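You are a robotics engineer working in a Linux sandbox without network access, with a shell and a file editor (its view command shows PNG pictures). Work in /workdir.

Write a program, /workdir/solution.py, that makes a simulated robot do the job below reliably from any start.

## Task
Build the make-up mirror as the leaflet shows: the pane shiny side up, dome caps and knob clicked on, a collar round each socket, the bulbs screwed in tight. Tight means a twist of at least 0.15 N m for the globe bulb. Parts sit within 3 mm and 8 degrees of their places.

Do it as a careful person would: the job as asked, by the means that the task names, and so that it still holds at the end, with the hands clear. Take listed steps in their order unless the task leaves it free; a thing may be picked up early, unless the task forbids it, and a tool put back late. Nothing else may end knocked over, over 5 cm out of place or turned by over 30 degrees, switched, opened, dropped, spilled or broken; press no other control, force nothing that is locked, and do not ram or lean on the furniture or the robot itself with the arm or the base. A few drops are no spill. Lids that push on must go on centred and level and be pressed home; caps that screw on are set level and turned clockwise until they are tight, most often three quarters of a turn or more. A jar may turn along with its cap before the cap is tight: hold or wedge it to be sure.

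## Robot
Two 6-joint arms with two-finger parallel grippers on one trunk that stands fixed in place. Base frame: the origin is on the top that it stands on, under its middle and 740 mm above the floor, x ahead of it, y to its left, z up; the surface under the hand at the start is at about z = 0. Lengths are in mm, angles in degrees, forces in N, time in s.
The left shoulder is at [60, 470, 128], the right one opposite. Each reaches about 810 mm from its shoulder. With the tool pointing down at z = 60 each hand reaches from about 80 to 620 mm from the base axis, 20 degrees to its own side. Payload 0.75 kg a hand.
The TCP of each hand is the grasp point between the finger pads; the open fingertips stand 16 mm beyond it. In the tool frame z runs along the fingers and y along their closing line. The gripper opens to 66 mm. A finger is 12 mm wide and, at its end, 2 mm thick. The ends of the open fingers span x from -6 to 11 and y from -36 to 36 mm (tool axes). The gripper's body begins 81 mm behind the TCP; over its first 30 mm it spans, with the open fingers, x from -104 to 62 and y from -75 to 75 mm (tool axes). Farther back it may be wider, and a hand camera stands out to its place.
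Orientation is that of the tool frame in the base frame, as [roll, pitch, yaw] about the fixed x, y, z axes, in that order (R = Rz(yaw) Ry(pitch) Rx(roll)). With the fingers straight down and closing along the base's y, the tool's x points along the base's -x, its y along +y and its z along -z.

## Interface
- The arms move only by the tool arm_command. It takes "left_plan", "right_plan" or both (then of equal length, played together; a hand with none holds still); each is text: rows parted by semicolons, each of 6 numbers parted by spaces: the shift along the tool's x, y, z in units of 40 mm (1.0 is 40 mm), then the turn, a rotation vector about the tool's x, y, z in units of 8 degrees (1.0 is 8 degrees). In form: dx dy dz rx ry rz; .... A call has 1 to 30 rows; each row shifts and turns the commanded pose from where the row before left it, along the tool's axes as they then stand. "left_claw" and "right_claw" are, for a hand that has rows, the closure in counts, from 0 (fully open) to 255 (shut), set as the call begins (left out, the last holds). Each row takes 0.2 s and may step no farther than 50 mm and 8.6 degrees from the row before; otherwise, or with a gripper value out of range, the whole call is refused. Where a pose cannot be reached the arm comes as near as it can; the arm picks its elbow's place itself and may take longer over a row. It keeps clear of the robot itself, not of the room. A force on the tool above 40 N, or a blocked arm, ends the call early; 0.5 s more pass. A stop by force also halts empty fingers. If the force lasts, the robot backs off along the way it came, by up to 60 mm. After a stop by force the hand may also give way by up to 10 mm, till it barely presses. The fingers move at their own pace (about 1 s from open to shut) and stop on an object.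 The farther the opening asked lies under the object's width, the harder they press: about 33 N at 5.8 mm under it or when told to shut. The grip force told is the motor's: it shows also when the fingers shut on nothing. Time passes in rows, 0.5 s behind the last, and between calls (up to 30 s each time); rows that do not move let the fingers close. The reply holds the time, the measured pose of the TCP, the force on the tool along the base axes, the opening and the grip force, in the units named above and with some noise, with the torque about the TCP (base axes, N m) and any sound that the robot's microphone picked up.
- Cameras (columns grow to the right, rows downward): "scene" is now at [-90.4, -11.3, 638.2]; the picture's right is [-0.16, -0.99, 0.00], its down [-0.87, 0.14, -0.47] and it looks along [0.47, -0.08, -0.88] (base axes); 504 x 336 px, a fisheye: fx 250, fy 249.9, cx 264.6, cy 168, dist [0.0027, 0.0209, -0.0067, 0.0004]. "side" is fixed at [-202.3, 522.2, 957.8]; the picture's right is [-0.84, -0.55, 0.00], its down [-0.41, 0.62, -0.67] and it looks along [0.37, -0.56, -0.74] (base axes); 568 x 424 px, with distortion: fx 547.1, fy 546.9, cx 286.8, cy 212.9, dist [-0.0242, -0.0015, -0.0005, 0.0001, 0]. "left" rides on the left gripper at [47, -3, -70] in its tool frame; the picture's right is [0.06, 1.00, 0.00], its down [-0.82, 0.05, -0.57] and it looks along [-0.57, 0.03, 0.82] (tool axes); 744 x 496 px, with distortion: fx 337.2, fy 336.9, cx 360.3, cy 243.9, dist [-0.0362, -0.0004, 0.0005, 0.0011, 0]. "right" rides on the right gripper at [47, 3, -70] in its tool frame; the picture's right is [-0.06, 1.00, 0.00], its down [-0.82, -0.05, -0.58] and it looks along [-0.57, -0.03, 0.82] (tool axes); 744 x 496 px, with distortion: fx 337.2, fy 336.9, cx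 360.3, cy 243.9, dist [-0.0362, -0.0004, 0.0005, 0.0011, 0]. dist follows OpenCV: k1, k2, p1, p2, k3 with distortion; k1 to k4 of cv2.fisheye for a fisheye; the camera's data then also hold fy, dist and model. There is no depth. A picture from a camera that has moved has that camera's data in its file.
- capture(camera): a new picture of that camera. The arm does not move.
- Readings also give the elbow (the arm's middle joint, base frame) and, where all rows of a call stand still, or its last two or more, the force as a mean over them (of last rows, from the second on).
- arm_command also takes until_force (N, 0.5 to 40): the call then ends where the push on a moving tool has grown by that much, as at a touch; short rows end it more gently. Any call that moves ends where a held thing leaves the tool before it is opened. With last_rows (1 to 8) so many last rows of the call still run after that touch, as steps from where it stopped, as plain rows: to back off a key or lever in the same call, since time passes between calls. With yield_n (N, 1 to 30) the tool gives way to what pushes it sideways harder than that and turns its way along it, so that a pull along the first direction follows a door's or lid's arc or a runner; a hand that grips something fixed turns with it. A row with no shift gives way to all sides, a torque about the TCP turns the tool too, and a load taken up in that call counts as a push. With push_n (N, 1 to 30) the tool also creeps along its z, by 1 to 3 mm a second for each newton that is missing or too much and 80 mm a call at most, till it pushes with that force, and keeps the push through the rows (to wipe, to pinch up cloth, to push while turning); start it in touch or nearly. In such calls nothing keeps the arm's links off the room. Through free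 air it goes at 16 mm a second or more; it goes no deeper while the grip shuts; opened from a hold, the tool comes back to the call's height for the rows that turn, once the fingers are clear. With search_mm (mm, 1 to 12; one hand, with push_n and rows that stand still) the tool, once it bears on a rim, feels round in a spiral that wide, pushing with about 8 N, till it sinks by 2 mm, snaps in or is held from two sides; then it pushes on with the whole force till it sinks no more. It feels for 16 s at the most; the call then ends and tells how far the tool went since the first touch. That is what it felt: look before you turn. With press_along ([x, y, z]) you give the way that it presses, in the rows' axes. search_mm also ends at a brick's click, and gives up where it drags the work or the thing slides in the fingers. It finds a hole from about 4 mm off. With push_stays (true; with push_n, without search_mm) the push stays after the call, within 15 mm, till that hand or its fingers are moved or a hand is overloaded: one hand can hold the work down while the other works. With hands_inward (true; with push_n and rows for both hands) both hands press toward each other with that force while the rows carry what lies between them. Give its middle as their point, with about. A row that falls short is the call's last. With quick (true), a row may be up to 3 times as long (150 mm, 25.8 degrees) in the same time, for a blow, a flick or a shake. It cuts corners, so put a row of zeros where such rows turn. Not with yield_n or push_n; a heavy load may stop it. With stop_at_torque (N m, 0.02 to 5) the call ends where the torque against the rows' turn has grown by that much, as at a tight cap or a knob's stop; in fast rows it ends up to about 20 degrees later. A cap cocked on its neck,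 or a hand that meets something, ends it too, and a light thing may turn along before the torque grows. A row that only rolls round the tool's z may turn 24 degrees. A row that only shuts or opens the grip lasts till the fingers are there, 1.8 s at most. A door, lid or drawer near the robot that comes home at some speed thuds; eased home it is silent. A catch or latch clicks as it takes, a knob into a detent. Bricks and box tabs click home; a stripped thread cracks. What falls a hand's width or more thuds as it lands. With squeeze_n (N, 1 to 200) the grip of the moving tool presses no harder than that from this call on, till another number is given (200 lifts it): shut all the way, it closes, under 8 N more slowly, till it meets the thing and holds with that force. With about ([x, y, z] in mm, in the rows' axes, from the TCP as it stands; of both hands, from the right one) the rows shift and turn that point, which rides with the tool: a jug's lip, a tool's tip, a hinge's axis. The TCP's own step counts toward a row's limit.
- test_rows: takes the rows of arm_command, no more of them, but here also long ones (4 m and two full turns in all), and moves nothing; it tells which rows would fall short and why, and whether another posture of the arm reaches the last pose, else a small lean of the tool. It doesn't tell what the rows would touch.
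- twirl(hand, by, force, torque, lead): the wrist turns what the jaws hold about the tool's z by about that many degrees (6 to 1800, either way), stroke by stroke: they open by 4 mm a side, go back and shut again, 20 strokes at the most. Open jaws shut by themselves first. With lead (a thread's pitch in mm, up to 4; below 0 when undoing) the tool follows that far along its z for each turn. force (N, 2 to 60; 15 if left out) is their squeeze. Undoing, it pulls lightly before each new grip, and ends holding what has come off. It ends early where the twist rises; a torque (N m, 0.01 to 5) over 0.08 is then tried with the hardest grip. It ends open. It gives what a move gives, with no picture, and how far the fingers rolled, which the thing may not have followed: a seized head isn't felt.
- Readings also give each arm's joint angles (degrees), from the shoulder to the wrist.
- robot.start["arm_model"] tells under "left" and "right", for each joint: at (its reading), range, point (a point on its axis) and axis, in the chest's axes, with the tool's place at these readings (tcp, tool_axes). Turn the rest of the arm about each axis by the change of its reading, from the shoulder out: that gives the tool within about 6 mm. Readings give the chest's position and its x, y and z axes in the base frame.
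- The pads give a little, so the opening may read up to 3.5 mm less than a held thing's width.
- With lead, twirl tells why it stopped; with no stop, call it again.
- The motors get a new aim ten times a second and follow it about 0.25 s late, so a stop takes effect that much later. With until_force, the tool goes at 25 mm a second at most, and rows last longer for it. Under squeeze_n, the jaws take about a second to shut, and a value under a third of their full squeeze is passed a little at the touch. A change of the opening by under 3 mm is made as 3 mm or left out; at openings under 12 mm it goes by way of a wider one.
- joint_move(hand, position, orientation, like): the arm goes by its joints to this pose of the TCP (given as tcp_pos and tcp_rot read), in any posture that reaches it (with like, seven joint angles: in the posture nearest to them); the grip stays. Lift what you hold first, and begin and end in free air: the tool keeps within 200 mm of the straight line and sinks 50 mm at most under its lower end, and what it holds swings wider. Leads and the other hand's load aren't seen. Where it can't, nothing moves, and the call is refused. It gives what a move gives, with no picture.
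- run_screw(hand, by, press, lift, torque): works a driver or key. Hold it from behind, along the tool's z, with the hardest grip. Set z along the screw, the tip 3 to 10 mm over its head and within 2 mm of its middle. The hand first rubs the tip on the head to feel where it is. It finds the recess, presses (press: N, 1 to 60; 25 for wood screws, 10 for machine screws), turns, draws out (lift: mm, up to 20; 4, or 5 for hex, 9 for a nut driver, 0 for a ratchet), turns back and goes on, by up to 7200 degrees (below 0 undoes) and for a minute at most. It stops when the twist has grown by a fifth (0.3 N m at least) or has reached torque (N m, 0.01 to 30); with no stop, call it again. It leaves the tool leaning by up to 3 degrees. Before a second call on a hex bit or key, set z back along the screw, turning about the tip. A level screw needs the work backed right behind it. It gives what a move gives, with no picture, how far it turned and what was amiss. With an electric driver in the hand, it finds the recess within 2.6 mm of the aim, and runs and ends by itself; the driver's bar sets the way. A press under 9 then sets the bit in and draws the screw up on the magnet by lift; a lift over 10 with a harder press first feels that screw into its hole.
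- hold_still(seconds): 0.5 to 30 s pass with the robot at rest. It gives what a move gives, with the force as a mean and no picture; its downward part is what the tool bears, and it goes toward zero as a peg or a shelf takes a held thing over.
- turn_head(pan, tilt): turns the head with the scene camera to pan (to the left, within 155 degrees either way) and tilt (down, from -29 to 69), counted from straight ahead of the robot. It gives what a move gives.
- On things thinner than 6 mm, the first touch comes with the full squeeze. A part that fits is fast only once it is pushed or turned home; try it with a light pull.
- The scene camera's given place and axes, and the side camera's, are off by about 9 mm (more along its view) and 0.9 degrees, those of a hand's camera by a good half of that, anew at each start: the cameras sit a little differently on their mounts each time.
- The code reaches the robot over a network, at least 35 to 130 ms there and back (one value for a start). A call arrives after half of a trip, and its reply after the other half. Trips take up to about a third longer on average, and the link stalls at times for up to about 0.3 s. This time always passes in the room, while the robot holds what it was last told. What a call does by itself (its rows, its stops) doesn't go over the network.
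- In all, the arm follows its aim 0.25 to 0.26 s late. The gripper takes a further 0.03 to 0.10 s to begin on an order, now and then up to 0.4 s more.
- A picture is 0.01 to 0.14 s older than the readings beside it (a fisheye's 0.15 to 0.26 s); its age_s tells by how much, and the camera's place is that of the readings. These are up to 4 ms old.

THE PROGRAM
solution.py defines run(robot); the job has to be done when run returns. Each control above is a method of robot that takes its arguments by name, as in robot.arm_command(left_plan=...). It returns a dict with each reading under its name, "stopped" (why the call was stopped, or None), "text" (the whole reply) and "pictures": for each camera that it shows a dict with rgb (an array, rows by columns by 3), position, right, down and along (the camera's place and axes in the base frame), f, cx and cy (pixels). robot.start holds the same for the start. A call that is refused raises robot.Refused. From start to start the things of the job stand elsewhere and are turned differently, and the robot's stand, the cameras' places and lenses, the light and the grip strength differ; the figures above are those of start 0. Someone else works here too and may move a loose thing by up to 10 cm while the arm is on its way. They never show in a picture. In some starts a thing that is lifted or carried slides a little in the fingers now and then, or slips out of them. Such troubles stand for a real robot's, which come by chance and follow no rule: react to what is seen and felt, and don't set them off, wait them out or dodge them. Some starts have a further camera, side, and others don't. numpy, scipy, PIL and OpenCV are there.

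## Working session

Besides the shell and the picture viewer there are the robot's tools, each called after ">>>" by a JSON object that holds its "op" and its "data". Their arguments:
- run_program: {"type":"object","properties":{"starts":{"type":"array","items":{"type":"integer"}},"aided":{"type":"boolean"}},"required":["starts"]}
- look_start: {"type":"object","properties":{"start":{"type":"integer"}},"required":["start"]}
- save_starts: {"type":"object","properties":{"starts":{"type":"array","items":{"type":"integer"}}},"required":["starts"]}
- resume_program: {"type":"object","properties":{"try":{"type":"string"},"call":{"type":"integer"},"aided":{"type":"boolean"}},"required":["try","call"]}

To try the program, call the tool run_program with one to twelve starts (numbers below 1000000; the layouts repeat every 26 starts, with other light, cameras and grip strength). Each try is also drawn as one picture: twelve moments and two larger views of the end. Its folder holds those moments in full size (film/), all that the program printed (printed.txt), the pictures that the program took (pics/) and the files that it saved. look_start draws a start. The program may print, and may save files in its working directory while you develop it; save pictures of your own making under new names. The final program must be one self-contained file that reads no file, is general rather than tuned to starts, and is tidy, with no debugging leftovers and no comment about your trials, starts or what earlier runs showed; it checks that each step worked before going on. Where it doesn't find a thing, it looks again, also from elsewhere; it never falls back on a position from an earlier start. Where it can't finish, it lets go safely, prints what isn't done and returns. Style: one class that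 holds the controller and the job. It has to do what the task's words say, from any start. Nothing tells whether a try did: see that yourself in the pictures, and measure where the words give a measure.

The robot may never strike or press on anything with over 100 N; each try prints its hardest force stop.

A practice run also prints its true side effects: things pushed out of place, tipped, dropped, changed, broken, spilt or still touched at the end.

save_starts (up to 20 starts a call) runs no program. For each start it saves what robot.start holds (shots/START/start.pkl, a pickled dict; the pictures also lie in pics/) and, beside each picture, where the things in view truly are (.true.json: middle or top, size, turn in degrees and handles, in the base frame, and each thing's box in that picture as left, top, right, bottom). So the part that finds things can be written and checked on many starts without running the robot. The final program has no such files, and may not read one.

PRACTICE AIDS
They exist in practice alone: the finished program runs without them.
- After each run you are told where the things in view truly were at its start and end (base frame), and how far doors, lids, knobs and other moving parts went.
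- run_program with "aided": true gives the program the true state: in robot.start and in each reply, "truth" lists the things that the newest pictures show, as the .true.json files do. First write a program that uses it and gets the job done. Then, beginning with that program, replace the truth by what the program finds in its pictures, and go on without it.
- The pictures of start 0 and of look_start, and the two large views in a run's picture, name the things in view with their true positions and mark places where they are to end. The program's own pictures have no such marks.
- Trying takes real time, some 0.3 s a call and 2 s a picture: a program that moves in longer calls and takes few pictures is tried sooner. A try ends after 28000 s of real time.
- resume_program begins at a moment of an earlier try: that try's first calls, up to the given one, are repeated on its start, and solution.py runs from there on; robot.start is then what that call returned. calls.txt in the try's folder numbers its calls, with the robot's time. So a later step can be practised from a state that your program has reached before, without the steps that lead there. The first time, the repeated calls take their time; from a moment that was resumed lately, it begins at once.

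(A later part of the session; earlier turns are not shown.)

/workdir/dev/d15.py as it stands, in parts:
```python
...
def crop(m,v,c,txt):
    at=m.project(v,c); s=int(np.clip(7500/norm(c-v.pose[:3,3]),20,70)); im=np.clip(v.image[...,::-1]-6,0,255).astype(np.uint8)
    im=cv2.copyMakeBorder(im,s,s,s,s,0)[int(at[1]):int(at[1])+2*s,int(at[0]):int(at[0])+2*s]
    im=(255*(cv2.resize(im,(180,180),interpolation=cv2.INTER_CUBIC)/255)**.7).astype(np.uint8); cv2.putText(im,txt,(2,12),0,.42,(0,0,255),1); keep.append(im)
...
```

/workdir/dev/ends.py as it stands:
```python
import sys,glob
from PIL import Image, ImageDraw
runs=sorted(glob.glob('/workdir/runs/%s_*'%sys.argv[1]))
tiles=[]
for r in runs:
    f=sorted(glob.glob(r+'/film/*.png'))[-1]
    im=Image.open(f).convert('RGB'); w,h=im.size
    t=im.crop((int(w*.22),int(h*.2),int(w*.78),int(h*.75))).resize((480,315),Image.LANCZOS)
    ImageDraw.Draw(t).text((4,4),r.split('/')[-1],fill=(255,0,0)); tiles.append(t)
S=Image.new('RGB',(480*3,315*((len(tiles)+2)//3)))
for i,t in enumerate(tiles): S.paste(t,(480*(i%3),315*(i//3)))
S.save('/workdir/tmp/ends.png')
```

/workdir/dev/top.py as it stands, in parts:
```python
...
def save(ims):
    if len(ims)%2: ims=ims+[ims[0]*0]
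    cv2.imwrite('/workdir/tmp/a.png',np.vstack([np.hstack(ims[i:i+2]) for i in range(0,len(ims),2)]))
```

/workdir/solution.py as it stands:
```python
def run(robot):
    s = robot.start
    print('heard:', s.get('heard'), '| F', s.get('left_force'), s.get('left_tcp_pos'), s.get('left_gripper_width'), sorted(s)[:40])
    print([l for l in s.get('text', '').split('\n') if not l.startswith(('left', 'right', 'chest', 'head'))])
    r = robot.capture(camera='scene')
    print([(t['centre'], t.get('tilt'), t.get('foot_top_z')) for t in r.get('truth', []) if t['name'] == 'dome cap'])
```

>>> {"op": "resume_program", "data": {"try": "049_start207", "call": 166, "aided": true}}

```text
start 207: the program ran to its end; ended at 290 s after 1 calls; force stops 0; side effects: none; picture: runs/052_start207/film.png
truly, at the start (base frame, mm): mirror frame middle [376.0, 56.0, 31.0], turned -88.0 degrees; mirror pane middle [364.0, 346.0, 33.0], turned -93.0 degrees; socket collar middle [241.0, -314.0, 8.0], turned 90.0 degrees; socket collar middle [296.0, -170.0, 8.0], turned 125.0 degrees; socket collar middle [232.0, -185.0, 8.0], turned -13.0 degrees; socket collar middle [130.0, -193.0, 8.0], turned 16.0 degrees; socket collar middle [319.0, -414.0, 8.0], turned 118.0 degrees; socket collar middle [249.0, -437.0, 8.0], turned 36.0 degrees; dome cap middle [230.0, 286.0, 8.0], turned -68.0 degrees; dome cap middle [205.0, -16.0, 8.0], turned 162.0 degrees; dome cap middle [35.0, 91.0, 8.0], turned -94.0 degrees; dome cap middle [61.0, 201.0, 8.0], turned 143.0 degrees; dimmer knob middle [113.0, 67.0, 9.0], turned 96.0 degrees; globe bulb middle [315.0, -313.0, 18.0], turned -113.0 degrees; globe bulb middle [437.0, -460.0, 18.0], turned -37.0 degrees;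 globe bulb middle [40.0, -217.0, 18.0], turned 125.0 degrees
truly, at the end (base frame, mm): mirror frame middle [376.0, 56.0, 31.0], turned -88.0 degrees; mirror pane middle [394.0, 57.0, 51.0], turned -88.0 degrees; socket collar middle [241.0, -314.0, 8.0], turned 90.0 degrees; socket collar middle [296.0, -170.0, 8.0], turned 125.0 degrees; socket collar middle [232.0, -185.0, 8.0], turned -13.0 degrees; socket collar middle [130.0, -193.0, 8.0], turned 16.0 degrees; socket collar middle [319.0, -414.0, 8.0], turned 118.0 degrees; socket collar middle [249.0, -437.0, 8.0], turned 36.0 degrees; dome cap middle [320.0, 120.0, 61.0], turned -77.0 degrees; dome cap middle [325.0, -12.0, 61.0], turned -169.0 degrees; dome cap middle [467.0, -7.0, 62.0], turned 14.0 degrees; dome cap middle [462.0, 125.0, 61.0], turned -77.0 degrees; dimmer knob middle [113.0, 67.0, 9.0], turned 96.0 degrees; globe bulb middle [315.0, -313.0, 18.0], turned -113.0 degrees; globe bulb middle [437.0, -460.0, 18.0], turned -37.0 degrees; globe bulb middle [40.0, -217.0, 18.0], turned 125.0 degrees
heard: None | F [5.0, -3.7, -6.5] [463.3, 4.7, 115.5] 29.6 ['arm_model', 'chest axes', 'chest position', 'head pan, tilt', 'left_elbow', 'left_force', 'left_ft_torque', 'left_grasp_force', 'left_gripper_width', 'left_joint angles', 'left_tcp_pos', 'left_tcp_rot', 'pictures', 'right_elbow', 'right_force', 'right_ft_torque', 'right_grasp_force', 'right_gripper_width', 'right_joint angles', 'right_tcp_pos', 'right_tcp_rot', 'stopped', 'taken', 'text', 'time', 'truth']
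['taken']
[([320.0, 120.0, 61.0], 0, [53.0, 69.0]), ([325.0, -12.0, 61.0], 0, [53.0, 69.0]), ([467.0, -7.0, 62.0], 0, [54.0, 70.0]), ([462.0, 125.0, 61.0], 0, [53.0, 69.0])]
```

```bash
cd /workdir; cp tmp/final_v10.py solution.py; awk '$4=="capture"{n++; if($1>170 && $1<420) printf "%d:c%s:%s ", n,$1,$2}' runs/049_start207/calls.txt; echo; ls runs/049_start207/pics | grep png | sed -n 36,62p | tr '\n' ' '
```

```text
42:c175:304.7 43:c182:315.5 44:c184:318.0 45:c270:482.7 46:c343:622.4 
1007_left.png 1015_left.png 1017_left.png 1042_left.png 111_left.png 113_left.png 120_left.png 132_left.png 139_left.png 156_left.png 164_left.png 175_left.png 182_left.png 199_left.png 209_left.png 216_left.png 218_left.png 312_left.png 390_left.png 471_left.png 477_left.png 479_left.png 485_left.png 507_right.png 514_right.png 523_right.png 525_right.png 
```

```bash
cd /workdir; python - <<'E'
from PIL import Image, ImageDraw
names=['209','216','218','312','390','471','477','479','485']
S=Image.new('RGB',(500*3,400*3))
for i,n in enumerate(names):
    im=Image.open(f'runs/049_start207/pics/{n}_left.png').convert('RGB').crop((235,110,485,310)).resize((500,400),Image.LANCZOS)
    ImageDraw.Draw(im).text((4,4),n,fill=(255,0,0)); S.paste(im,(500*(i%3),400*(i//3)))
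S.save('tmp/a.png')
E
awk '$4=="capture"{n++; if($1>400 && $1<470) printf "%d:c%s:%s ", n,$1,$2}' runs/049_start207/calls.txt
```

```text
47:c420:768.1 48:c426:776.1 49:c428:778.5 50:c434:789.7 51:c455:826.8 52:c462:837.7 
```

View /workdir/tmp/a.png

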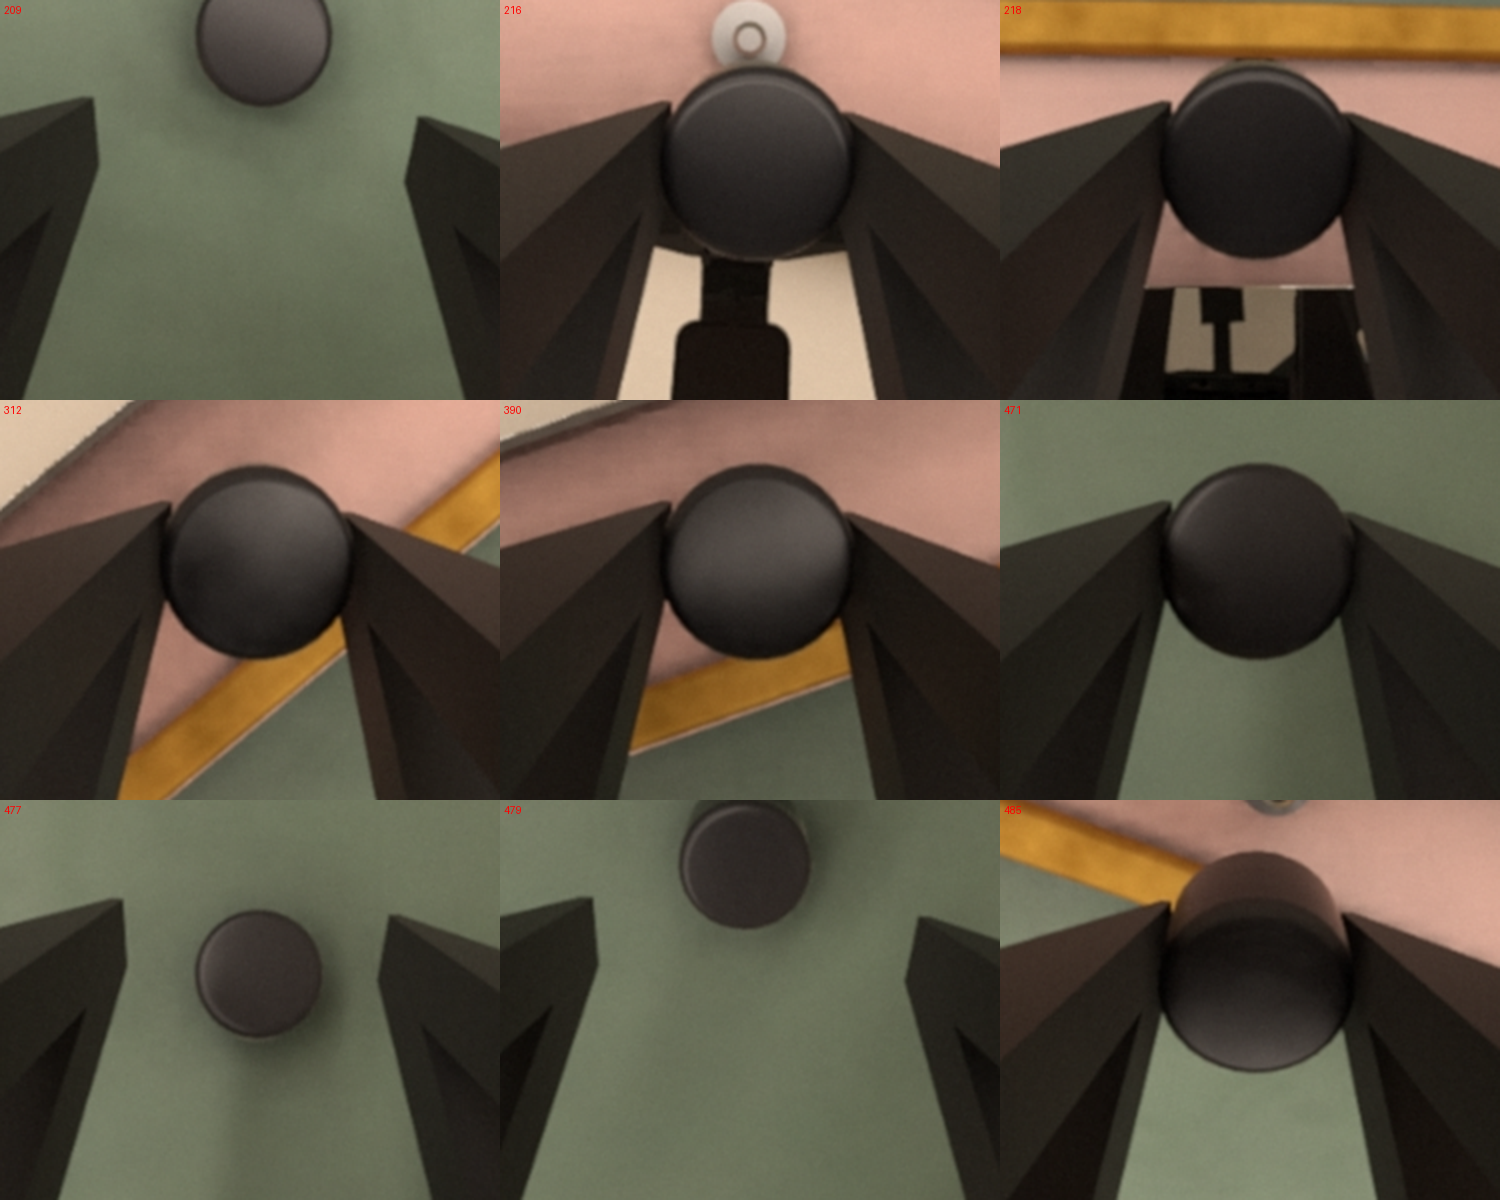

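```bash
cd /workdir; cmp solution.py runs/049_start207/solution.py && echo same
```

```text
same
```

>>> {"op": "run_program", "data": {"starts": [213,214,215,216,217,218,219,220,221,222,223,224]}}

```text
start 213: the program ran to its end; ended at 1458 s after 747 calls; force stops 0; side effects: none; picture: runs/053_start213/film.png
truly, at the start (base frame, mm): mirror frame middle [347.0, 41.0, 31.0], turned -88.0 degrees; mirror pane middle [467.0, 386.0, 33.0], turned -80.0 degrees; socket collar middle [74.0, -208.0, 8.0], turned 94.0 degrees; socket collar middle [137.0, -196.0, 8.0], turned -93.0 degrees; socket collar middle [234.0, -279.0, 8.0], turned -85.0 degrees; socket collar middle [652.0, -247.0, 8.0], turned 81.0 degrees; socket collar middle [149.0, -369.0, 8.0], turned -31.0 degrees; socket collar middle [76.0, -63.0, 8.0], turned -22.0 degrees; dome cap middle [209.0, 249.0, 8.0], turned -105.0 degrees; dome cap middle [504.0, 249.0, 8.0], turned 30.0 degrees; dome cap middle [124.0, 330.0, 8.0], turned -40.0 degrees; dome cap middle [154.0, 104.0, 8.0], turned 135.0 degrees; dimmer knob middle [277.0, 465.0, 9.0], turned 146.0 degrees; globe bulb middle [311.0, -247.0, 18.0], turned -83.0 degrees; globe bulb middle [262.0, -455.0, 18.0], turned -156.0 degrees; globe bulb middle [489.0, -421.0, 18.0], turned -1.0 degrees
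truly, at the end (base frame, mm): mirror frame middle [347.0, 41.0, 31.0], turned -88.0 degrees; mirror pane middle [366.0, 42.0, 51.0], turned -88.0 degrees; socket collar middle [261.0, 168.0, 40.0], turned -9.0 degrees; socket collar middle [353.0, -88.0, 40.0], turned -133.0 degrees; socket collar middle [273.0, -92.0, 40.0], turned -76.0 degrees; socket collar middle [433.0, -85.0, 40.0], turned 101.0 degrees; socket collar middle [341.0, 172.0, 40.0], turned 143.0 degrees; socket collar middle [422.0, 175.0, 40.0], turned -2.0 degrees; dome cap middle [291.0, 105.0, 61.0], turned -105.0 degrees; dome cap middle [433.0, 111.0, 61.0], turned 7.0 degrees; dome cap middle [439.0, -21.0, 61.0], turned 35.0 degrees; dome cap middle [297.0, -27.0, 61.0], turned -166.0 degrees; dimmer knob middle [249.0, 37.0, 44.0], turned 26.0 degrees; globe bulb middle [421.0, 174.0, 74.0], turned 127.0 degrees; globe bulb middle [432.0, -85.0, 74.0], turned -171.0 degrees; globe bulb middle [341.0, 171.0, 74.0], turned -93.0 degrees
the dome cap is no longer where it was
The mirror is built.

start 214: the program ran to its end; ended at 1388 s after 749 calls; force stops 0; side effects: none; picture: runs/053_start214/film.png
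truly, at the start (base frame, mm): mirror frame middle [345.0, 50.0, 31.0], turned -90.0 degrees; mirror pane middle [415.0, 349.0, 33.0], turned -74.0 degrees; socket collar middle [86.0, -333.0, 8.0], turned -109.0 degrees; socket collar middle [256.0, -173.0, 8.0], turned -25.0 degrees; socket collar middle [159.0, -312.0, 8.0], turned -91.0 degrees; socket collar middle [82.0, -105.0, 8.0], turned 63.0 degrees; socket collar middle [220.0, -270.0, 8.0], turned 169.0 degrees; socket collar middle [268.0, -442.0, 8.0], turned -78.0 degrees; dome cap middle [124.0, 303.0, 8.0], turned 8.0 degrees; dome cap middle [358.0, 253.0, 8.0], turned -151.0 degrees; dome cap middle [530.0, 171.0, 8.0], turned -19.0 degrees; dome cap middle [330.0, 486.0, 8.0], turned -158.0 degrees; dimmer knob middle [507.0, 251.0, 9.0], turned -17.0 degrees; globe bulb middle [321.0, -215.0, 18.0], turned -114.0 degrees; globe bulb middle [625.0, -304.0, 18.0], turned 107.0 degrees; globe bulb middle [96.0, -238.0, 18.0], turned -73.0 degrees
truly, at the end (base frame, mm): mirror frame middle [345.0, 50.0, 31.0], turned -90.0 degrees; mirror pane middle [363.0, 51.0, 51.0], turned -90.0 degrees; socket collar middle [345.0, 181.0, 40.0], turned 92.0 degrees; socket collar middle [265.0, -79.0, 40.0], turned -16.0 degrees; socket collar middle [424.0, -80.0, 40.0], turned -110.0 degrees; socket collar middle [426.0, 180.0, 40.0], turned 138.0 degrees; socket collar middle [344.0, -81.0, 40.0], turned 178.0 degrees; socket collar middle [265.0, 180.0, 40.0], turned -166.0 degrees; dome cap middle [434.0, -16.0, 61.0], turned -96.0 degrees; dome cap middle [292.0, -16.0, 61.0], turned 179.0 degrees; dome cap middle [434.0, 116.0, 61.0], turned -28.0 degrees; dome cap middle [292.0, 116.0,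 61.0], turned 142.0 degrees; dimmer knob middle [247.0, 50.0, 44.0], turned -88.0 degrees; globe bulb middle [265.0, 180.0, 74.0], turned -102.0 degrees; globe bulb middle [265.0, -80.0, 74.0], turned -150.0 degrees; globe bulb middle [345.0, 180.0, 74.0], turned -106.0 degrees
the left arm was stopped: stopped in row 6 (left hand): the held thing left the tool; the commanded pose is now the measured one
The mirror is built.

start 215: the program ran to its end; ended at 1510 s after 819 calls; force stops 0; side effects: none; picture: runs/053_start215/film.png
truly, at the start (base frame, mm): mirror frame middle [345.0, 50.0, 31.0], turned -90.0 degrees; mirror pane middle [471.0, 371.0, 33.0], turned -87.0 degrees; socket collar middle [290.0, -328.0, 8.0], turned -82.0 degrees; socket collar middle [153.0, -44.0, 8.0], turned -93.0 degrees; socket collar middle [350.0, -433.0, 8.0], turned 33.0 degrees; socket collar middle [222.0, -444.0, 8.0], turned -8.0 degrees; socket collar middle [208.0, -180.0, 8.0], turned -171.0 degrees; socket collar middle [26.0, -144.0, 8.0], turned 61.0 degrees; dome cap middle [94.0, 35.0, 8.0], turned -54.0 degrees; dome cap middle [150.0, 144.0, 8.0], turned 27.0 degrees; dome cap middle [228.0, 418.0, 8.0], turned -33.0 degrees; dome cap middle [282.0, 534.0, 8.0], turned -53.0 degrees; dimmer knob middle [354.0, 505.0, 9.0], turned 30.0 degrees; globe bulb middle [523.0, -221.0, 18.0], turned 85.0 degrees; globe bulb middle [393.0, -270.0, 48.0], turned -90.0 degrees; globe bulb middle [615.0, -262.0, 18.0], turned -171.0 degrees
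truly, at the end (base frame, mm): mirror frame middle [345.0, 50.0, 31.0], turned -90.0 degrees; mirror pane middle [363.0, 51.0, 51.0], turned -90.0 degrees; socket collar middle [346.0, -79.0, 40.0], turned -43.0 degrees; socket collar middle [266.0, 180.0, 40.0], turned -144.0 degrees; socket collar middle [425.0, -79.0, 40.0], turned 82.0 degrees; socket collar middle [346.0, 180.0, 40.0], turned -20.0 degrees; socket collar middle [265.0, -79.0, 40.0], turned -172.0 degrees; socket collar middle [426.0, 180.0, 40.0], turned 18.0 degrees; dome cap middle [434.0, -16.0, 61.0], turned 66.0 degrees; dome cap middle [434.0, 116.0, 61.0], turned 108.0 degrees; dome cap middle [292.0, -16.0, 61.0], turned 167.0 degrees; dome cap middle [292.0, 116.0, 61.0], turned -123.0 degrees; dimmer knob middle [247.0, 50.0, 44.0], turned 31.0 degrees; globe bulb middle [425.0, 180.0, 74.0], turned -169.0 degrees; globe bulb middle [265.0, -80.0, 74.0], turned -67.0 degrees; globe bulb middle [345.0, 180.0, 74.0], turned -90.0 degrees
the bulb is no longer where it was
the bulb is no longer where it was
The mirror is built.

start 216: the program ran to its end; ended at 1483 s after 790 calls; force stops 0; side effects: none; picture: runs/053_start216/film.png
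truly, at the start (base frame, mm): mirror frame middle [345.0, 150.0, 31.0], turned -90.0 degrees; mirror pane middle [394.0, 491.0, 33.0], turned -70.0 degrees; socket collar middle [298.0, -87.0, 8.0], turned 121.0 degrees; socket collar middle [282.0, -233.0, 8.0], turned 3.0 degrees; socket collar middle [289.0, -161.0, 8.0], turned 139.0 degrees; socket collar middle [132.0, -161.0, 8.0], turned -93.0 degrees; socket collar middle [329.0, -381.0, 8.0], turned -170.0 degrees; socket collar middle [259.0, -345.0, 8.0], turned -130.0 degrees; dome cap middle [158.0, 220.0, 8.0], turned 128.0 degrees; dome cap middle [156.0, 259.0, 8.0], turned -104.0 degrees; dome cap middle [188.0, 403.0, 8.0], turned -50.0 degrees; dome cap middle [242.0, 449.0, 8.0], turned -156.0 degrees; dimmer knob middle [172.0, 170.0, 9.0], turned 73.0 degrees; globe bulb middle [532.0, -133.0, 18.0], turned -91.0 degrees; globe bulb middle [135.0, 15.0, 18.0], turned 109.0 degrees; globe bulb middle [400.0, -316.0, 18.0], turned 5.0 degrees
truly, at the end (base frame, mm): mirror frame middle [345.0, 151.0, 31.0], turned -90.0 degrees; mirror pane middle [362.0, 152.0, 51.0], turned -90.0 degrees; socket collar middle [264.0, 20.0, 40.0], turned 122.0 degrees; socket collar middle [426.0, 22.0, 40.0], turned 174.0 degrees; socket collar middle [345.0, 20.0, 40.0], turned 139.0 degrees; socket collar middle [425.0, 281.0, 40.0], turned -111.0 degrees; socket collar middle [345.0, 281.0, 40.0], turned -39.0 degrees; socket collar middle [265.0, 280.0, 40.0], turned -32.0 degrees; dome cap middle [292.0, 85.0, 61.0], turned 139.0 degrees; dome cap middle [292.0, 217.0, 61.0], turned -84.0 degrees; dome cap middle [434.0, 85.0, 61.0], turned 139.0 degrees; dome cap middle [434.0, 217.0, 61.0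], turned 175.0 degrees; dimmer knob middle [247.0, 150.0, 44.0], turned 83.0 degrees; globe bulb middle [424.0, 281.0, 74.0], turned 41.0 degrees; globe bulb middle [345.0, 21.0, 74.0], turned -113.0 degrees; globe bulb middle [344.0, 281.0, 74.0], turned -29.0 degrees
The mirror is built.

start 217: the program ran to its end; ended at 1359 s after 705 calls; force stops 0; side effects: none; picture: runs/053_start217/film.png
truly, at the start (base frame, mm): mirror frame middle [346.0, -27.0, 31.0], turned -88.0 degrees; mirror pane middle [369.0, 302.0, 33.0], turned -79.0 degrees; socket collar middle [161.0, -153.0, 8.0], turned -11.0 degrees; socket collar middle [239.0, -293.0, 8.0], turned 127.0 degrees; socket collar middle [232.0, -508.0, 8.0], turned -91.0 degrees; socket collar middle [103.0, -217.0, 8.0], turned -122.0 degrees; socket collar middle [83.0, -334.0, 8.0], turned -155.0 degrees; socket collar middle [320.0, -502.0, 8.0], turned 50.0 degrees; dome cap middle [228.0, 296.0, 8.0], turned 85.0 degrees; dome cap middle [132.0, 132.0, 8.0], turned 131.0 degrees; dome cap middle [44.0, 122.0, 8.0], turned -154.0 degrees; dome cap middle [183.0, 98.0, 8.0], turned -102.0 degrees; dimmer knob middle [202.0, 382.0, 9.0], turned 53.0 degrees; globe bulb middle [589.0, -399.0, 18.0], turned -180.0 degrees; globe bulb middle [393.0, -370.0, 48.0], turned -90.0 degrees; globe bulb middle [418.0, -555.0, 18.0], turned -132.0 degrees
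truly, at the end (base frame, mm): mirror frame middle [345.0, -28.0, 31.0], turned -89.0 degrees; mirror pane middle [363.0, -27.0, 51.0], turned -89.0 degrees; socket collar middle [426.0, -157.0, 40.0], turned 18.0 degrees; socket collar middle [343.0, 103.0, 40.0], turned -82.0 degrees; socket collar middle [266.0, -160.0, 40.0], turned -52.0 degrees; socket collar middle [262.0, 101.0, 40.0], turned 128.0 degrees; socket collar middle [423.0, 103.0, 40.0], turned 34.0 degrees; socket collar middle [348.0, -158.0, 40.0], turned 99.0 degrees; dome cap middle [291.0, 37.0, 61.0], turned 74.0 degrees; dome cap middle [433.0, 39.0, 61.0], turned -113.0 degrees; dome cap middle [435.0, -93.0, 61.0], turned -84.0 degrees; dome cap middle [293.0, -95.0, 61.0], turned -4.0 degrees; dimmer knob middle [247.0, -30.0, 44.0], turned 51.0 degrees; globe bulb middle [423.0, 103.0, 74.0], turned -116.0 degrees; globe bulb middle [267.0, -159.0, 74.0], turned -50.0 degrees; globe bulb middle [343.0, 102.0, 74.0], turned -111.0 degrees
the collar is no longer where it was
The mirror is built.

start 218: the program ran to its end; ended at 1452 s after 783 calls; force stops 0; side effects: none; picture: runs/053_start218/film.png
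truly, at the start (base frame, mm): mirror frame middle [317.0, 181.0, 31.0], turned -90.0 degrees; mirror pane middle [467.0, 465.0, 33.0], turned -88.0 degrees; socket collar middle [311.0, -171.0, 8.0], turned -109.0 degrees; socket collar middle [138.0, -3.0, 8.0], turned -16.0 degrees; socket collar middle [175.0, -334.0, 8.0], turned -139.0 degrees; socket collar middle [291.0, -101.0, 8.0], turned 135.0 degrees; socket collar middle [500.0, -15.0, 8.0], turned 76.0 degrees; socket collar middle [141.0, -85.0, 8.0], turned 126.0 degrees; dome cap middle [98.0, 172.0, 8.0], turned -18.0 degrees; dome cap middle [504.0, 361.0, 8.0], turned -56.0 degrees; dome cap middle [461.0, 614.0, 8.0], turned 147.0 degrees; dome cap middle [382.0, 603.0, 8.0], turned 176.0 degrees; dimmer knob middle [141.0, 298.0, 9.0], turned 82.0 degrees; globe bulb middle [393.0, -96.0, 48.0], turned -90.0 degrees; globe bulb middle [269.0, -255.0, 18.0], turned -158.0 degrees; globe bulb middle [691.0, -275.0, 18.0], turned -6.0 degrees
truly, at the end (base frame, mm): mirror frame middle [317.0, 181.0, 31.0], turned -90.0 degrees; mirror pane middle [335.0, 182.0, 51.0], turned -90.0 degrees; socket collar middle [317.0, 52.0, 40.0], turned -9.0 degrees; socket collar middle [237.0, 312.0, 40.0], turned -77.0 degrees; socket collar middle [317.0, 311.0, 40.0], turned -20.0 degrees; socket collar middle [237.0, 52.0, 40.0], turned -164.0 degrees; socket collar middle [397.0, 52.0, 40.0], turned 76.0 degrees; socket collar middle [398.0, 311.0, 40.0], turned 127.0 degrees; dome cap middle [264.0, 115.0, 61.0], turned -48.0 degrees; dome cap middle [406.0, 247.0, 61.0], turned -73.0 degrees; dome cap middle [406.0, 115.0, 61.0], turned 78.0 degrees; dome cap middle [264.0, 247.0, 61.0],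 turned 107.0 degrees; dimmer knob middle [219.0, 181.0, 44.0], turned 92.0 degrees; globe bulb middle [397.0, 51.0, 74.0], turned -69.0 degrees; globe bulb middle [317.0, 51.0, 74.0], turned 45.0 degrees; globe bulb middle [237.0, 51.0, 74.0], turned -94.0 degrees
the dome cap is no longer where it was
the bulb cannot be laid down here
the bulb cannot be laid down here
The mirror is built.

start 219: the program ran to its end; ended at 1325 s after 706 calls; force stops 0; side effects: none; picture: runs/053_start219/film.png
truly, at the start (base frame, mm): mirror frame middle [298.0, 9.0, 31.0], turned -8.0 degrees; mirror pane middle [436.0, 373.0, 33.0], turned -99.0 degrees; socket collar middle [310.0, -219.0, 8.0], turned 19.0 degrees; socket collar middle [174.0, -345.0, 8.0], turned -22.0 degrees; socket collar middle [236.0, -288.0, 8.0], turned 22.0 degrees; socket collar middle [233.0, -197.0, 8.0], turned 40.0 degrees; socket collar middle [532.0, -347.0, 8.0], turned 160.0 degrees; socket collar middle [239.0, -459.0, 8.0], turned -90.0 degrees; dome cap middle [453.0, 191.0, 8.0], turned 17.0 degrees; dome cap middle [241.0, 195.0, 8.0], turned -152.0 degrees; dome cap middle [198.0, 253.0, 8.0], turned -32.0 degrees; dome cap middle [150.0, 325.0, 8.0], turned -105.0 degrees; dimmer knob middle [295.0, 455.0, 9.0], turned 22.0 degrees; globe bulb middle [431.0, -473.0, 18.0], turned -78.0 degrees; globe bulb middle [385.0, -268.0, 48.0], turned -91.0 degrees; globe bulb middle [554.0, -436.0, 18.0], turned 52.0 degrees
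truly, at the end (base frame, mm): mirror frame middle [298.0, 8.0, 31.0], turned -8.0 degrees; mirror pane middle [302.0, 27.0, 51.0], turned 172.0 degrees; socket collar middle [416.0, -89.0, 40.0], turned 19.0 degrees; socket collar middle [169.0, 27.0, 40.0], turned -121.0 degrees; socket collar middle [427.0, -10.0, 40.0], turned 42.0 degrees; socket collar middle [181.0, 106.0, 40.0], turned -70.0 degrees; socket collar middle [158.0, -53.0, 40.0], turned -170.0 degrees; socket collar middle [438.0, 70.0, 40.0], turned 119.0 degrees; dome cap middle [376.0, 87.0, 61.0], turned -3.0 degrees; dome cap middle [245.0, 106.0, 61.0], turned -161.0 degrees; dome cap middle [225.0, -35.0, 61.0], turned 58.0 degrees; dome cap middle [356.0, -53.0, 61.0], turned 95.0 degrees; dimmer knob middle [284.0, -89.0, 44.0], turned 81.0 degrees; globe bulb middle [438.0, 69.0, 74.0], turned -124.0 degrees; globe bulb middle [416.0, -89.0, 74.0], turned -78.0 degrees; globe bulb middle [181.0, 106.0, 74.0], turned -61.0 degrees
The mirror is built.

start 220: the program ran to its end; ended at 1321 s after 716 calls; force stops 0; side effects: none; picture: runs/053_start220/film.png
truly, at the start (base frame, mm): mirror frame middle [337.0, 148.0, 31.0], turned -91.0 degrees; mirror pane middle [462.0, 492.0, 33.0], turned -93.0 degrees; socket collar middle [215.0, -182.0, 8.0], turned 159.0 degrees; socket collar middle [686.0, -235.0, 8.0], turned 117.0 degrees; socket collar middle [315.0, -168.0, 8.0], turned 105.0 degrees; socket collar middle [370.0, -350.0, 8.0], turned 3.0 degrees; socket collar middle [128.0, 33.0, 8.0], turned -120.0 degrees; socket collar middle [310.0, -110.0, 8.0], turned -101.0 degrees; dome cap middle [327.0, 466.0, 8.0], turned 37.0 degrees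; dome cap middle [265.0, 477.0, 8.0], turned -94.0 degrees; dome cap middle [220.0, 539.0, 8.0], turned -11.0 degrees; dome cap middle [486.0, 359.0, 8.0], turned -60.0 degrees; dimmer knob middle [335.0, 398.0, 9.0], turned -31.0 degrees; globe bulb middle [393.0, -96.0, 48.0], turned -90.0 degrees; globe bulb middle [83.0, -268.0, 18.0], turned -167.0 degrees; globe bulb middle [266.0, -356.0, 18.0], turned 12.0 degrees
truly, at the end (base frame, mm): mirror frame middle [337.0, 148.0, 31.0], turned -91.0 degrees; mirror pane middle [354.0, 149.0, 51.0], turned -91.0 degrees; socket collar middle [419.0, 278.0, 40.0], turned 99.0 degrees; socket collar middle [258.0, 279.0, 40.0], turned 17.0 degrees; socket collar middle [416.0, 18.0, 40.0], turned 115.0 degrees; socket collar middle [256.0, 20.0, 40.0], turned 53.0 degrees; socket collar middle [338.0, 278.0, 40.0], turned -109.0 degrees; socket collar middle [336.0, 19.0, 40.0], turned -33.0 degrees; dome cap middle [284.0, 215.0, 61.0], turned -14.0 degrees; dome cap middle [283.0, 83.0, 61.0], turned -154.0 degrees; dome cap middle [425.0, 81.0, 61.0], turned -150.0 degrees; dome cap middle [426.0, 213.0, 61.0], turned -80.0 degrees; dimmer knob middle [239.0, 149.0, 44.0], turned -81.0 degrees; globe bulb middle [415.0, 17.0, 74.0], turned -93.0 degrees; globe bulb middle [255.0, 19.0, 74.0], turned -101.0 degrees; globe bulb middle [418.0, 277.0, 74.0], turned -57.0 degrees
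the bulb is not yet screwed home
The mirror is built.

start 221: the program ran to its end; ended at 1510 s after 788 calls; force stops 0; side effects: none; picture: runs/053_start221/film.png
truly, at the start (base frame, mm): mirror frame middle [302.0, 98.0, 31.0], turned 83.0 degrees; mirror pane middle [336.0, 396.0, 33.0], turned -90.0 degrees; socket collar middle [70.0, -257.0, 8.0], turned -156.0 degrees; socket collar middle [107.0, -125.0, 8.0], turned -130.0 degrees; socket collar middle [260.0, -436.0, 8.0], turned -133.0 degrees; socket collar middle [74.0, -337.0, 8.0], turned 21.0 degrees; socket collar middle [276.0, -165.0, 8.0], turned 22.0 degrees; socket collar middle [117.0, -195.0, 8.0], turned -102.0 degrees; dome cap middle [123.0, 266.0, 8.0], turned -79.0 degrees; dome cap middle [73.0, 112.0, 8.0], turned -133.0 degrees; dome cap middle [223.0, 524.0, 8.0], turned 120.0 degrees; dimmer knob middle [22.0, 340.0, 9.0], turned -4.0 degrees; globe bulb middle [591.0, -227.0, 18.0], turned 20.0 degrees; globe bulb middle [193.0, -168.0, 18.0], turned 105.0 degrees; globe bulb middle [563.0, -371.0, 18.0], turned -47.0 degrees; globe bulb middle [473.0, -182.0, 18.0], turned 84.0 degrees
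truly, at the end (base frame, mm): mirror frame middle [302.0, 98.0, 31.0], turned 82.0 degrees; mirror pane middle [285.0, 101.0, 51.0], turned -98.0 degrees; socket collar middle [399.0, 216.0, 40.0], turned -99.0 degrees; socket collar middle [319.0, 227.0, 40.0], turned -142.0 degrees; socket collar middle [364.0, -42.0, 40.0], turned -84.0 degrees; socket collar middle [239.0, 237.0, 40.0], turned -112.0 degrees; socket collar middle [285.0, -31.0, 40.0], turned 62.0 degrees; socket collar middle [205.0, -21.0, 40.0], turned -151.0 degrees; dome cap middle [222.0, 175.0, 61.0], turned -90.0 degrees; dome cap middle [345.0, 25.0, 61.0], turned -33.0 degrees; dome cap middle [363.0, 156.0, 61.0], turned 51.0 degrees; dimmer knob middle [399.0, 85.0, 44.0], turned 109.0 degrees; globe bulb middle [240.0, 237.0, 74.0], turned -87.0 degrees; globe bulb middle [398.0, 216.0, 74.0], turned -19.0 degrees; globe bulb middle [284.0, -31.0, 74.0], turned -38.0 degrees; globe bulb middle [319.0, 227.0, 74.0], turned -117.0 degrees
the knob cannot be laid down here
the right arm was stopped: stopped in row 6 (right hand): the held thing left the tool; the commanded pose is now the measured one
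The mirror is built.

start 222: the program ran to its end; ended at 1580 s after 872 calls; force stops 0; side effects: none; picture: runs/053_start222/film.png
truly, at the start (base frame, mm): mirror frame middle [375.0, 165.0, 31.0], turned 99.0 degrees; mirror pane middle [507.0, 475.0, 33.0], turned -82.0 degrees; socket collar middle [315.0, -112.0, 8.0], turned 137.0 degrees; socket collar middle [551.0, -113.0, 8.0], turned 166.0 degrees; socket collar middle [162.0, -256.0, 8.0], turned -99.0 degrees; socket collar middle [432.0, -353.0, 8.0], turned 45.0 degrees; socket collar middle [149.0, -179.0, 8.0], turned -122.0 degrees; socket collar middle [177.0, -22.0, 8.0], turned 163.0 degrees; dome cap middle [319.0, 665.0, 8.0], turned -173.0 degrees; dome cap middle [117.0, 252.0, 8.0], turned -29.0 degrees; dome cap middle [108.0, 95.0, 8.0], turned 158.0 degrees; dome cap middle [297.0, 430.0, 8.0], turned 155.0 degrees; dimmer knob middle [303.0, 577.0, 9.0], turned 173.0 degrees; globe bulb middle [606.0, -251.0, 18.0], turned -89.0 degrees; globe bulb middle [230.0, -140.0, 18.0], turned -76.0 degrees; globe bulb middle [310.0, -255.0, 18.0], turned -79.0 degrees
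truly, at the end (base frame, mm): mirror frame middle [372.0, 165.0, 31.0], turned 99.0 degrees; mirror pane middle [354.0, 163.0, 51.0], turned -81.0 degrees; socket collar middle [393.0, 37.0, 40.0], turned 7.0 degrees; socket collar middle [274.0, 282.0, 40.0], turned -66.0 degrees; socket collar middle [353.0, 293.0, 40.0], turned -18.0 degrees; socket collar middle [313.0, 24.0, 40.0], turned 95.0 degrees; socket collar middle [432.0, 306.0, 40.0], turned -142.0 degrees; socket collar middle [472.0, 49.0, 40.0], turned -118.0 degrees; dome cap middle [414.0, 239.0, 61.0], turned 116.0 degrees; dome cap middle [294.0, 86.0, 61.0], turned 22.0 degrees; dome cap middle [435.0, 108.0, 61.0], turned -95.0 degrees; dome cap middle [274.0, 217.0, 61.0], turned 120.0 degrees; dimmer knob middle [469.0, 180.0, 44.0], turned 153.0 degrees; globe bulb middle [431.0, 306.0, 74.0], turned -51.0 degrees; globe bulb middle [273.0, 281.0, 74.0], turned -49.0 degrees; globe bulb middle [313.0, 25.0, 74.0], turned -112.0 degrees
The mirror is built.

start 223: the program ran to its end; ended at 1430 s after 778 calls; force stops 0; side effects: none; picture: runs/053_start223/film.png
truly, at the start (base frame, mm): mirror frame middle [292.0, 30.0, 31.0], turned 178.0 degrees; mirror pane middle [431.0, 407.0, 33.0], turned -67.0 degrees; socket collar middle [290.0, -316.0, 8.0], turned -72.0 degrees; socket collar middle [652.0, -247.0, 8.0], turned -86.0 degrees; socket collar middle [147.0, -327.0, 8.0], turned -170.0 degrees; socket collar middle [242.0, -180.0, 8.0], turned 169.0 degrees; socket collar middle [323.0, -169.0, 8.0], turned 111.0 degrees; socket collar middle [558.0, -323.0, 8.0], turned 119.0 degrees; dome cap middle [144.0, 358.0, 8.0], turned -100.0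 degrees; dome cap middle [457.0, 225.0, 8.0], turned -50.0 degrees; dome cap middle [153.0, 277.0, 8.0], turned 2.0 degrees; dome cap middle [313.0, 236.0, 8.0], turned -167.0 degrees; dimmer knob middle [75.0, 149.0, 9.0], turned -95.0 degrees; globe bulb middle [138.0, -173.0, 18.0], turned 23.0 degrees; globe bulb middle [393.0, -270.0, 48.0], turned -90.0 degrees; globe bulb middle [289.0, -469.0, 18.0], turned -52.0 degrees
truly, at the end (base frame, mm): mirror frame middle [291.0, 30.0, 31.0], turned 178.0 degrees; mirror pane middle [291.0, 13.0, 51.0], turned 178.0 degrees; socket collar middle [421.0, 27.0, 40.0], turned 38.0 degrees; socket collar middle [424.0, 107.0, 40.0], turned -77.0 degrees; socket collar middle [164.0, 115.0, 40.0], turned 80.0 degrees; socket collar middle [158.0, -45.0, 40.0], turned 128.0 degrees; socket collar middle [419.0, -53.0, 40.0], turned 111.0 degrees; socket collar middle [161.0, 35.0, 40.0], turned 157.0 degrees; dome cap middle [354.0, -61.0, 61.0], turned 50.0 degrees; dome cap middle [359.0, 81.0, 61.0], turned -69.0 degrees; dome cap middle [222.0, -57.0, 61.0], turned 113.0 degrees; dome cap middle [227.0, 85.0, 61.0], turned 174.0 degrees; dimmer knob middle [294.0, 128.0, 44.0], turned -46.0 degrees; globe bulb middle [418.0, -54.0, 74.0], turned -113.0 degrees; globe bulb middle [159.0, -46.0, 74.0], turned -8.0 degrees; globe bulb middle [161.0, 34.0, 74.0], turned -50.0 degrees
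The mirror is built.

start 224: the program ran to its end; ended at 1406 s after 753 calls; force stops 0; side effects: none; picture: runs/053_start224/film.png
truly, at the start (base frame, mm): mirror frame middle [380.0, 166.0, 31.0], turned -93.0 degrees; mirror pane middle [441.0, 489.0, 33.0], turned -85.0 degrees; socket collar middle [263.0, -78.0, 8.0], turned 168.0 degrees; socket collar middle [56.0, -244.0, 8.0], turned -129.0 degrees; socket collar middle [242.0, -337.0, 8.0], turned -179.0 degrees; socket collar middle [439.0, -315.0, 8.0], turned -40.0 degrees; socket collar middle [157.0, -36.0, 8.0], turned 124.0 degrees; socket collar middle [255.0, -224.0, 8.0], turned -82.0 degrees; dome cap middle [92.0, 221.0, 8.0], turned 82.0 degrees; dome cap middle [238.0, 397.0, 8.0], turned 79.0 degrees; dome cap middle [150.0, 570.0, 8.0], turned -179.0 degrees; dome cap middle [154.0, 200.0, 8.0], turned -145.0 degrees; dimmer knob middle [137.0, 312.0, 9.0], turned 133.0 degrees; globe bulb middle [349.0, -355.0, 18.0], turned -16.0 degrees; globe bulb middle [592.0, -97.0, 18.0], turned 90.0 degrees; globe bulb middle [321.0, -210.0, 18.0], turned -99.0 degrees
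truly, at the end (base frame, mm): mirror frame middle [378.0, 166.0, 31.0], turned -93.0 degrees; mirror pane middle [397.0, 166.0, 51.0], turned -93.0 degrees; socket collar middle [372.0, 36.0, 40.0], turned -162.0 degrees; socket collar middle [306.0, 300.0, 40.0], turned -159.0 degrees; socket collar middle [386.0, 296.0, 40.0], turned -151.0 degrees; socket collar middle [291.0, 42.0, 40.0], turned 60.0 degrees; socket collar middle [452.0, 32.0, 40.0], turned -166.0 degrees; socket collar middle [466.0, 291.0, 40.0], turned -44.0 degrees; dome cap middle [471.0, 227.0, 61.0], turned -146.0 degrees; dome cap middle [322.0, 103.0, 61.0], turned 50.0 degrees; dome cap middle [464.0, 96.0, 61.0], turned -90.0 degrees; dome cap middle [329.0, 235.0, 61.0], turned -145.0 degrees; dimmer knob middle [280.0, 172.0, 44.0], turned 142.0 degrees; globe bulb middle [306.0, 301.0, 74.0], turned -47.0 degrees; globe bulb middle [465.0, 292.0, 74.0], turned -64.0 degrees; globe bulb middle [291.0, 41.0, 74.0], turned -111.0 degrees
The mirror is built.
```

```bash
cd /workdir; python dev/ends.py 053; cmp solution.py runs/053_start224/solution.py && echo same; for r in runs/049_* runs/053_*; do grep -v "mirror is built" $r/printed.txt | cut -c1-75 | sed "s|^|${r##*t} |"; done; grep -n "#" solution.py | grep -i "start\b\|trial\|run \|debug\|todo" | head
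```

```text
same
201 the collar is no longer where it was
203 the bulb cannot be laid down here
204 the right arm stays 3 mm off its goal
207 the knob does not enter its seat
207 the knob does not enter its seat
207 the knob does not enter its seat
210 the dome cap is no longer where it was
212 the left arm was stopped: stopped in row 6 (left hand): the held thing left
212 the dome cap is no longer where it was
213 the dome cap is no longer where it was
214 the left arm was stopped: stopped in row 6 (left hand): the held thing left
215 the bulb is no longer where it was
215 the bulb is no longer where it was
217 the collar is no longer where it was
218 the dome cap is no longer where it was
218 the bulb cannot be laid down here
218 the bulb cannot be laid down here
220 the bulb is not yet screwed home
221 the knob cannot be laid down here
221 the right arm was stopped: stopped in row 6 (right hand): the held thing le
1691:                plan.cost += 6 * max(direction @ -start.tool[:3, 2], 0)  # a tip that is drawn backward may ride up
```

View /workdir/tmp/ends.png

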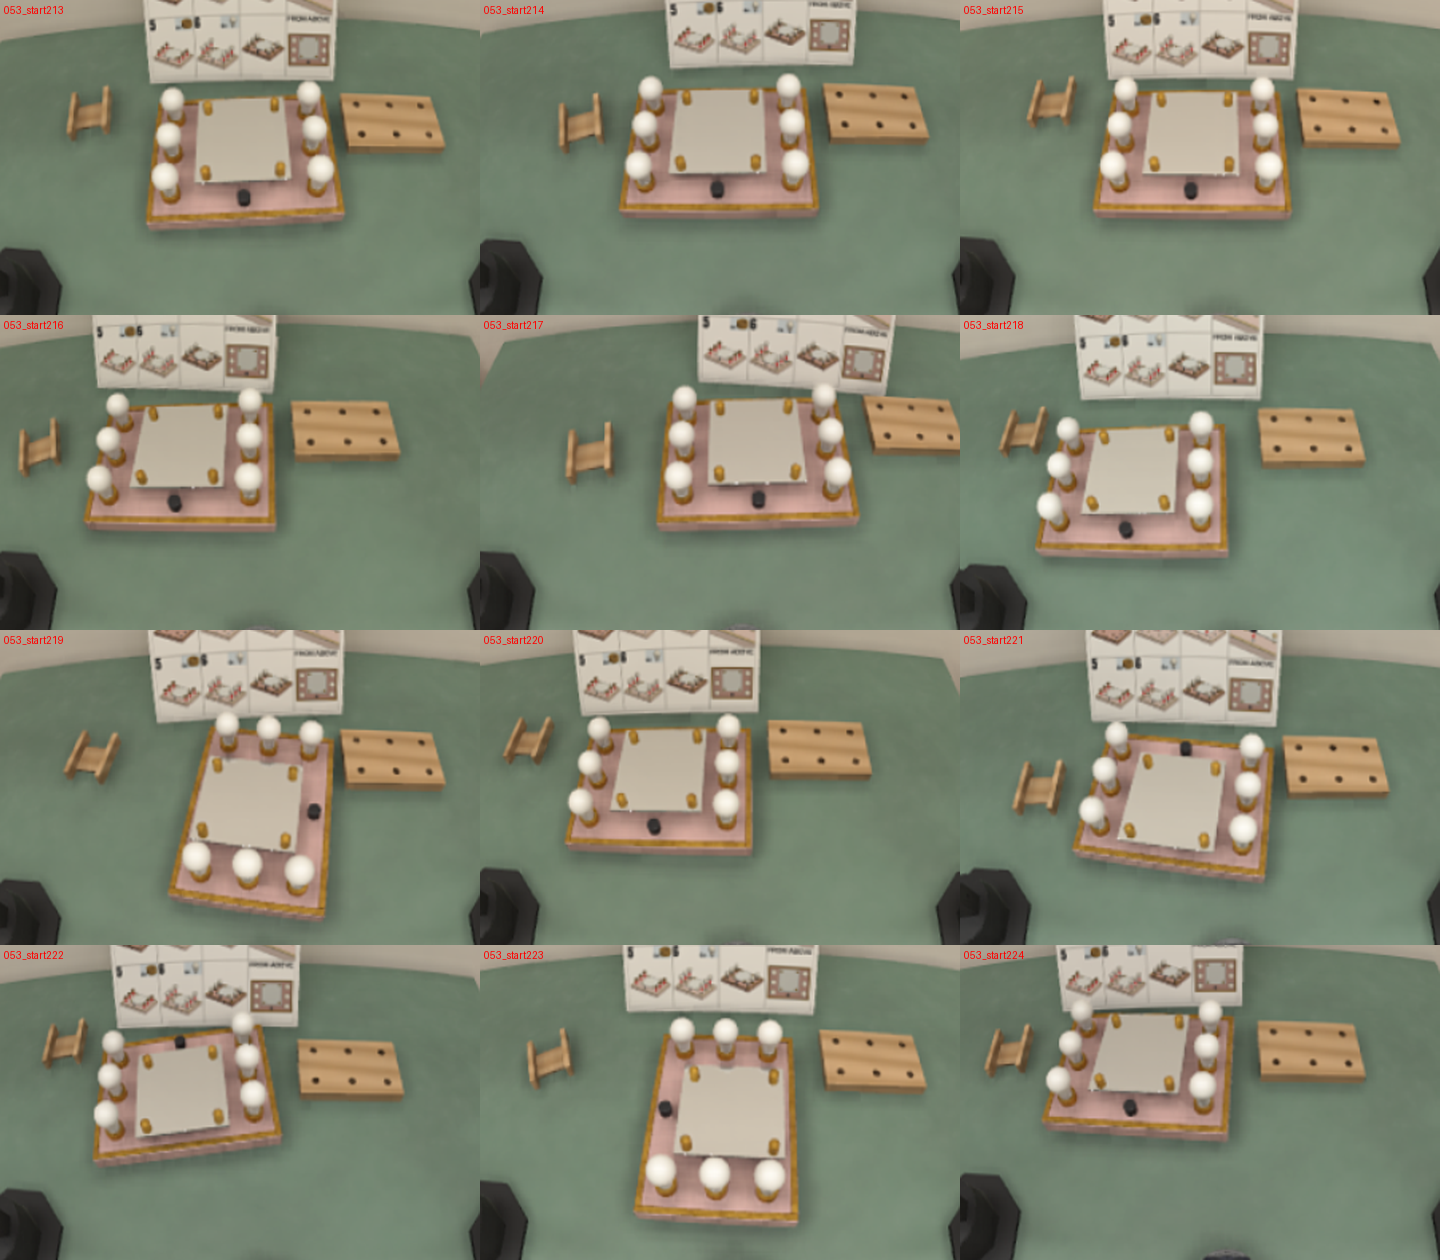

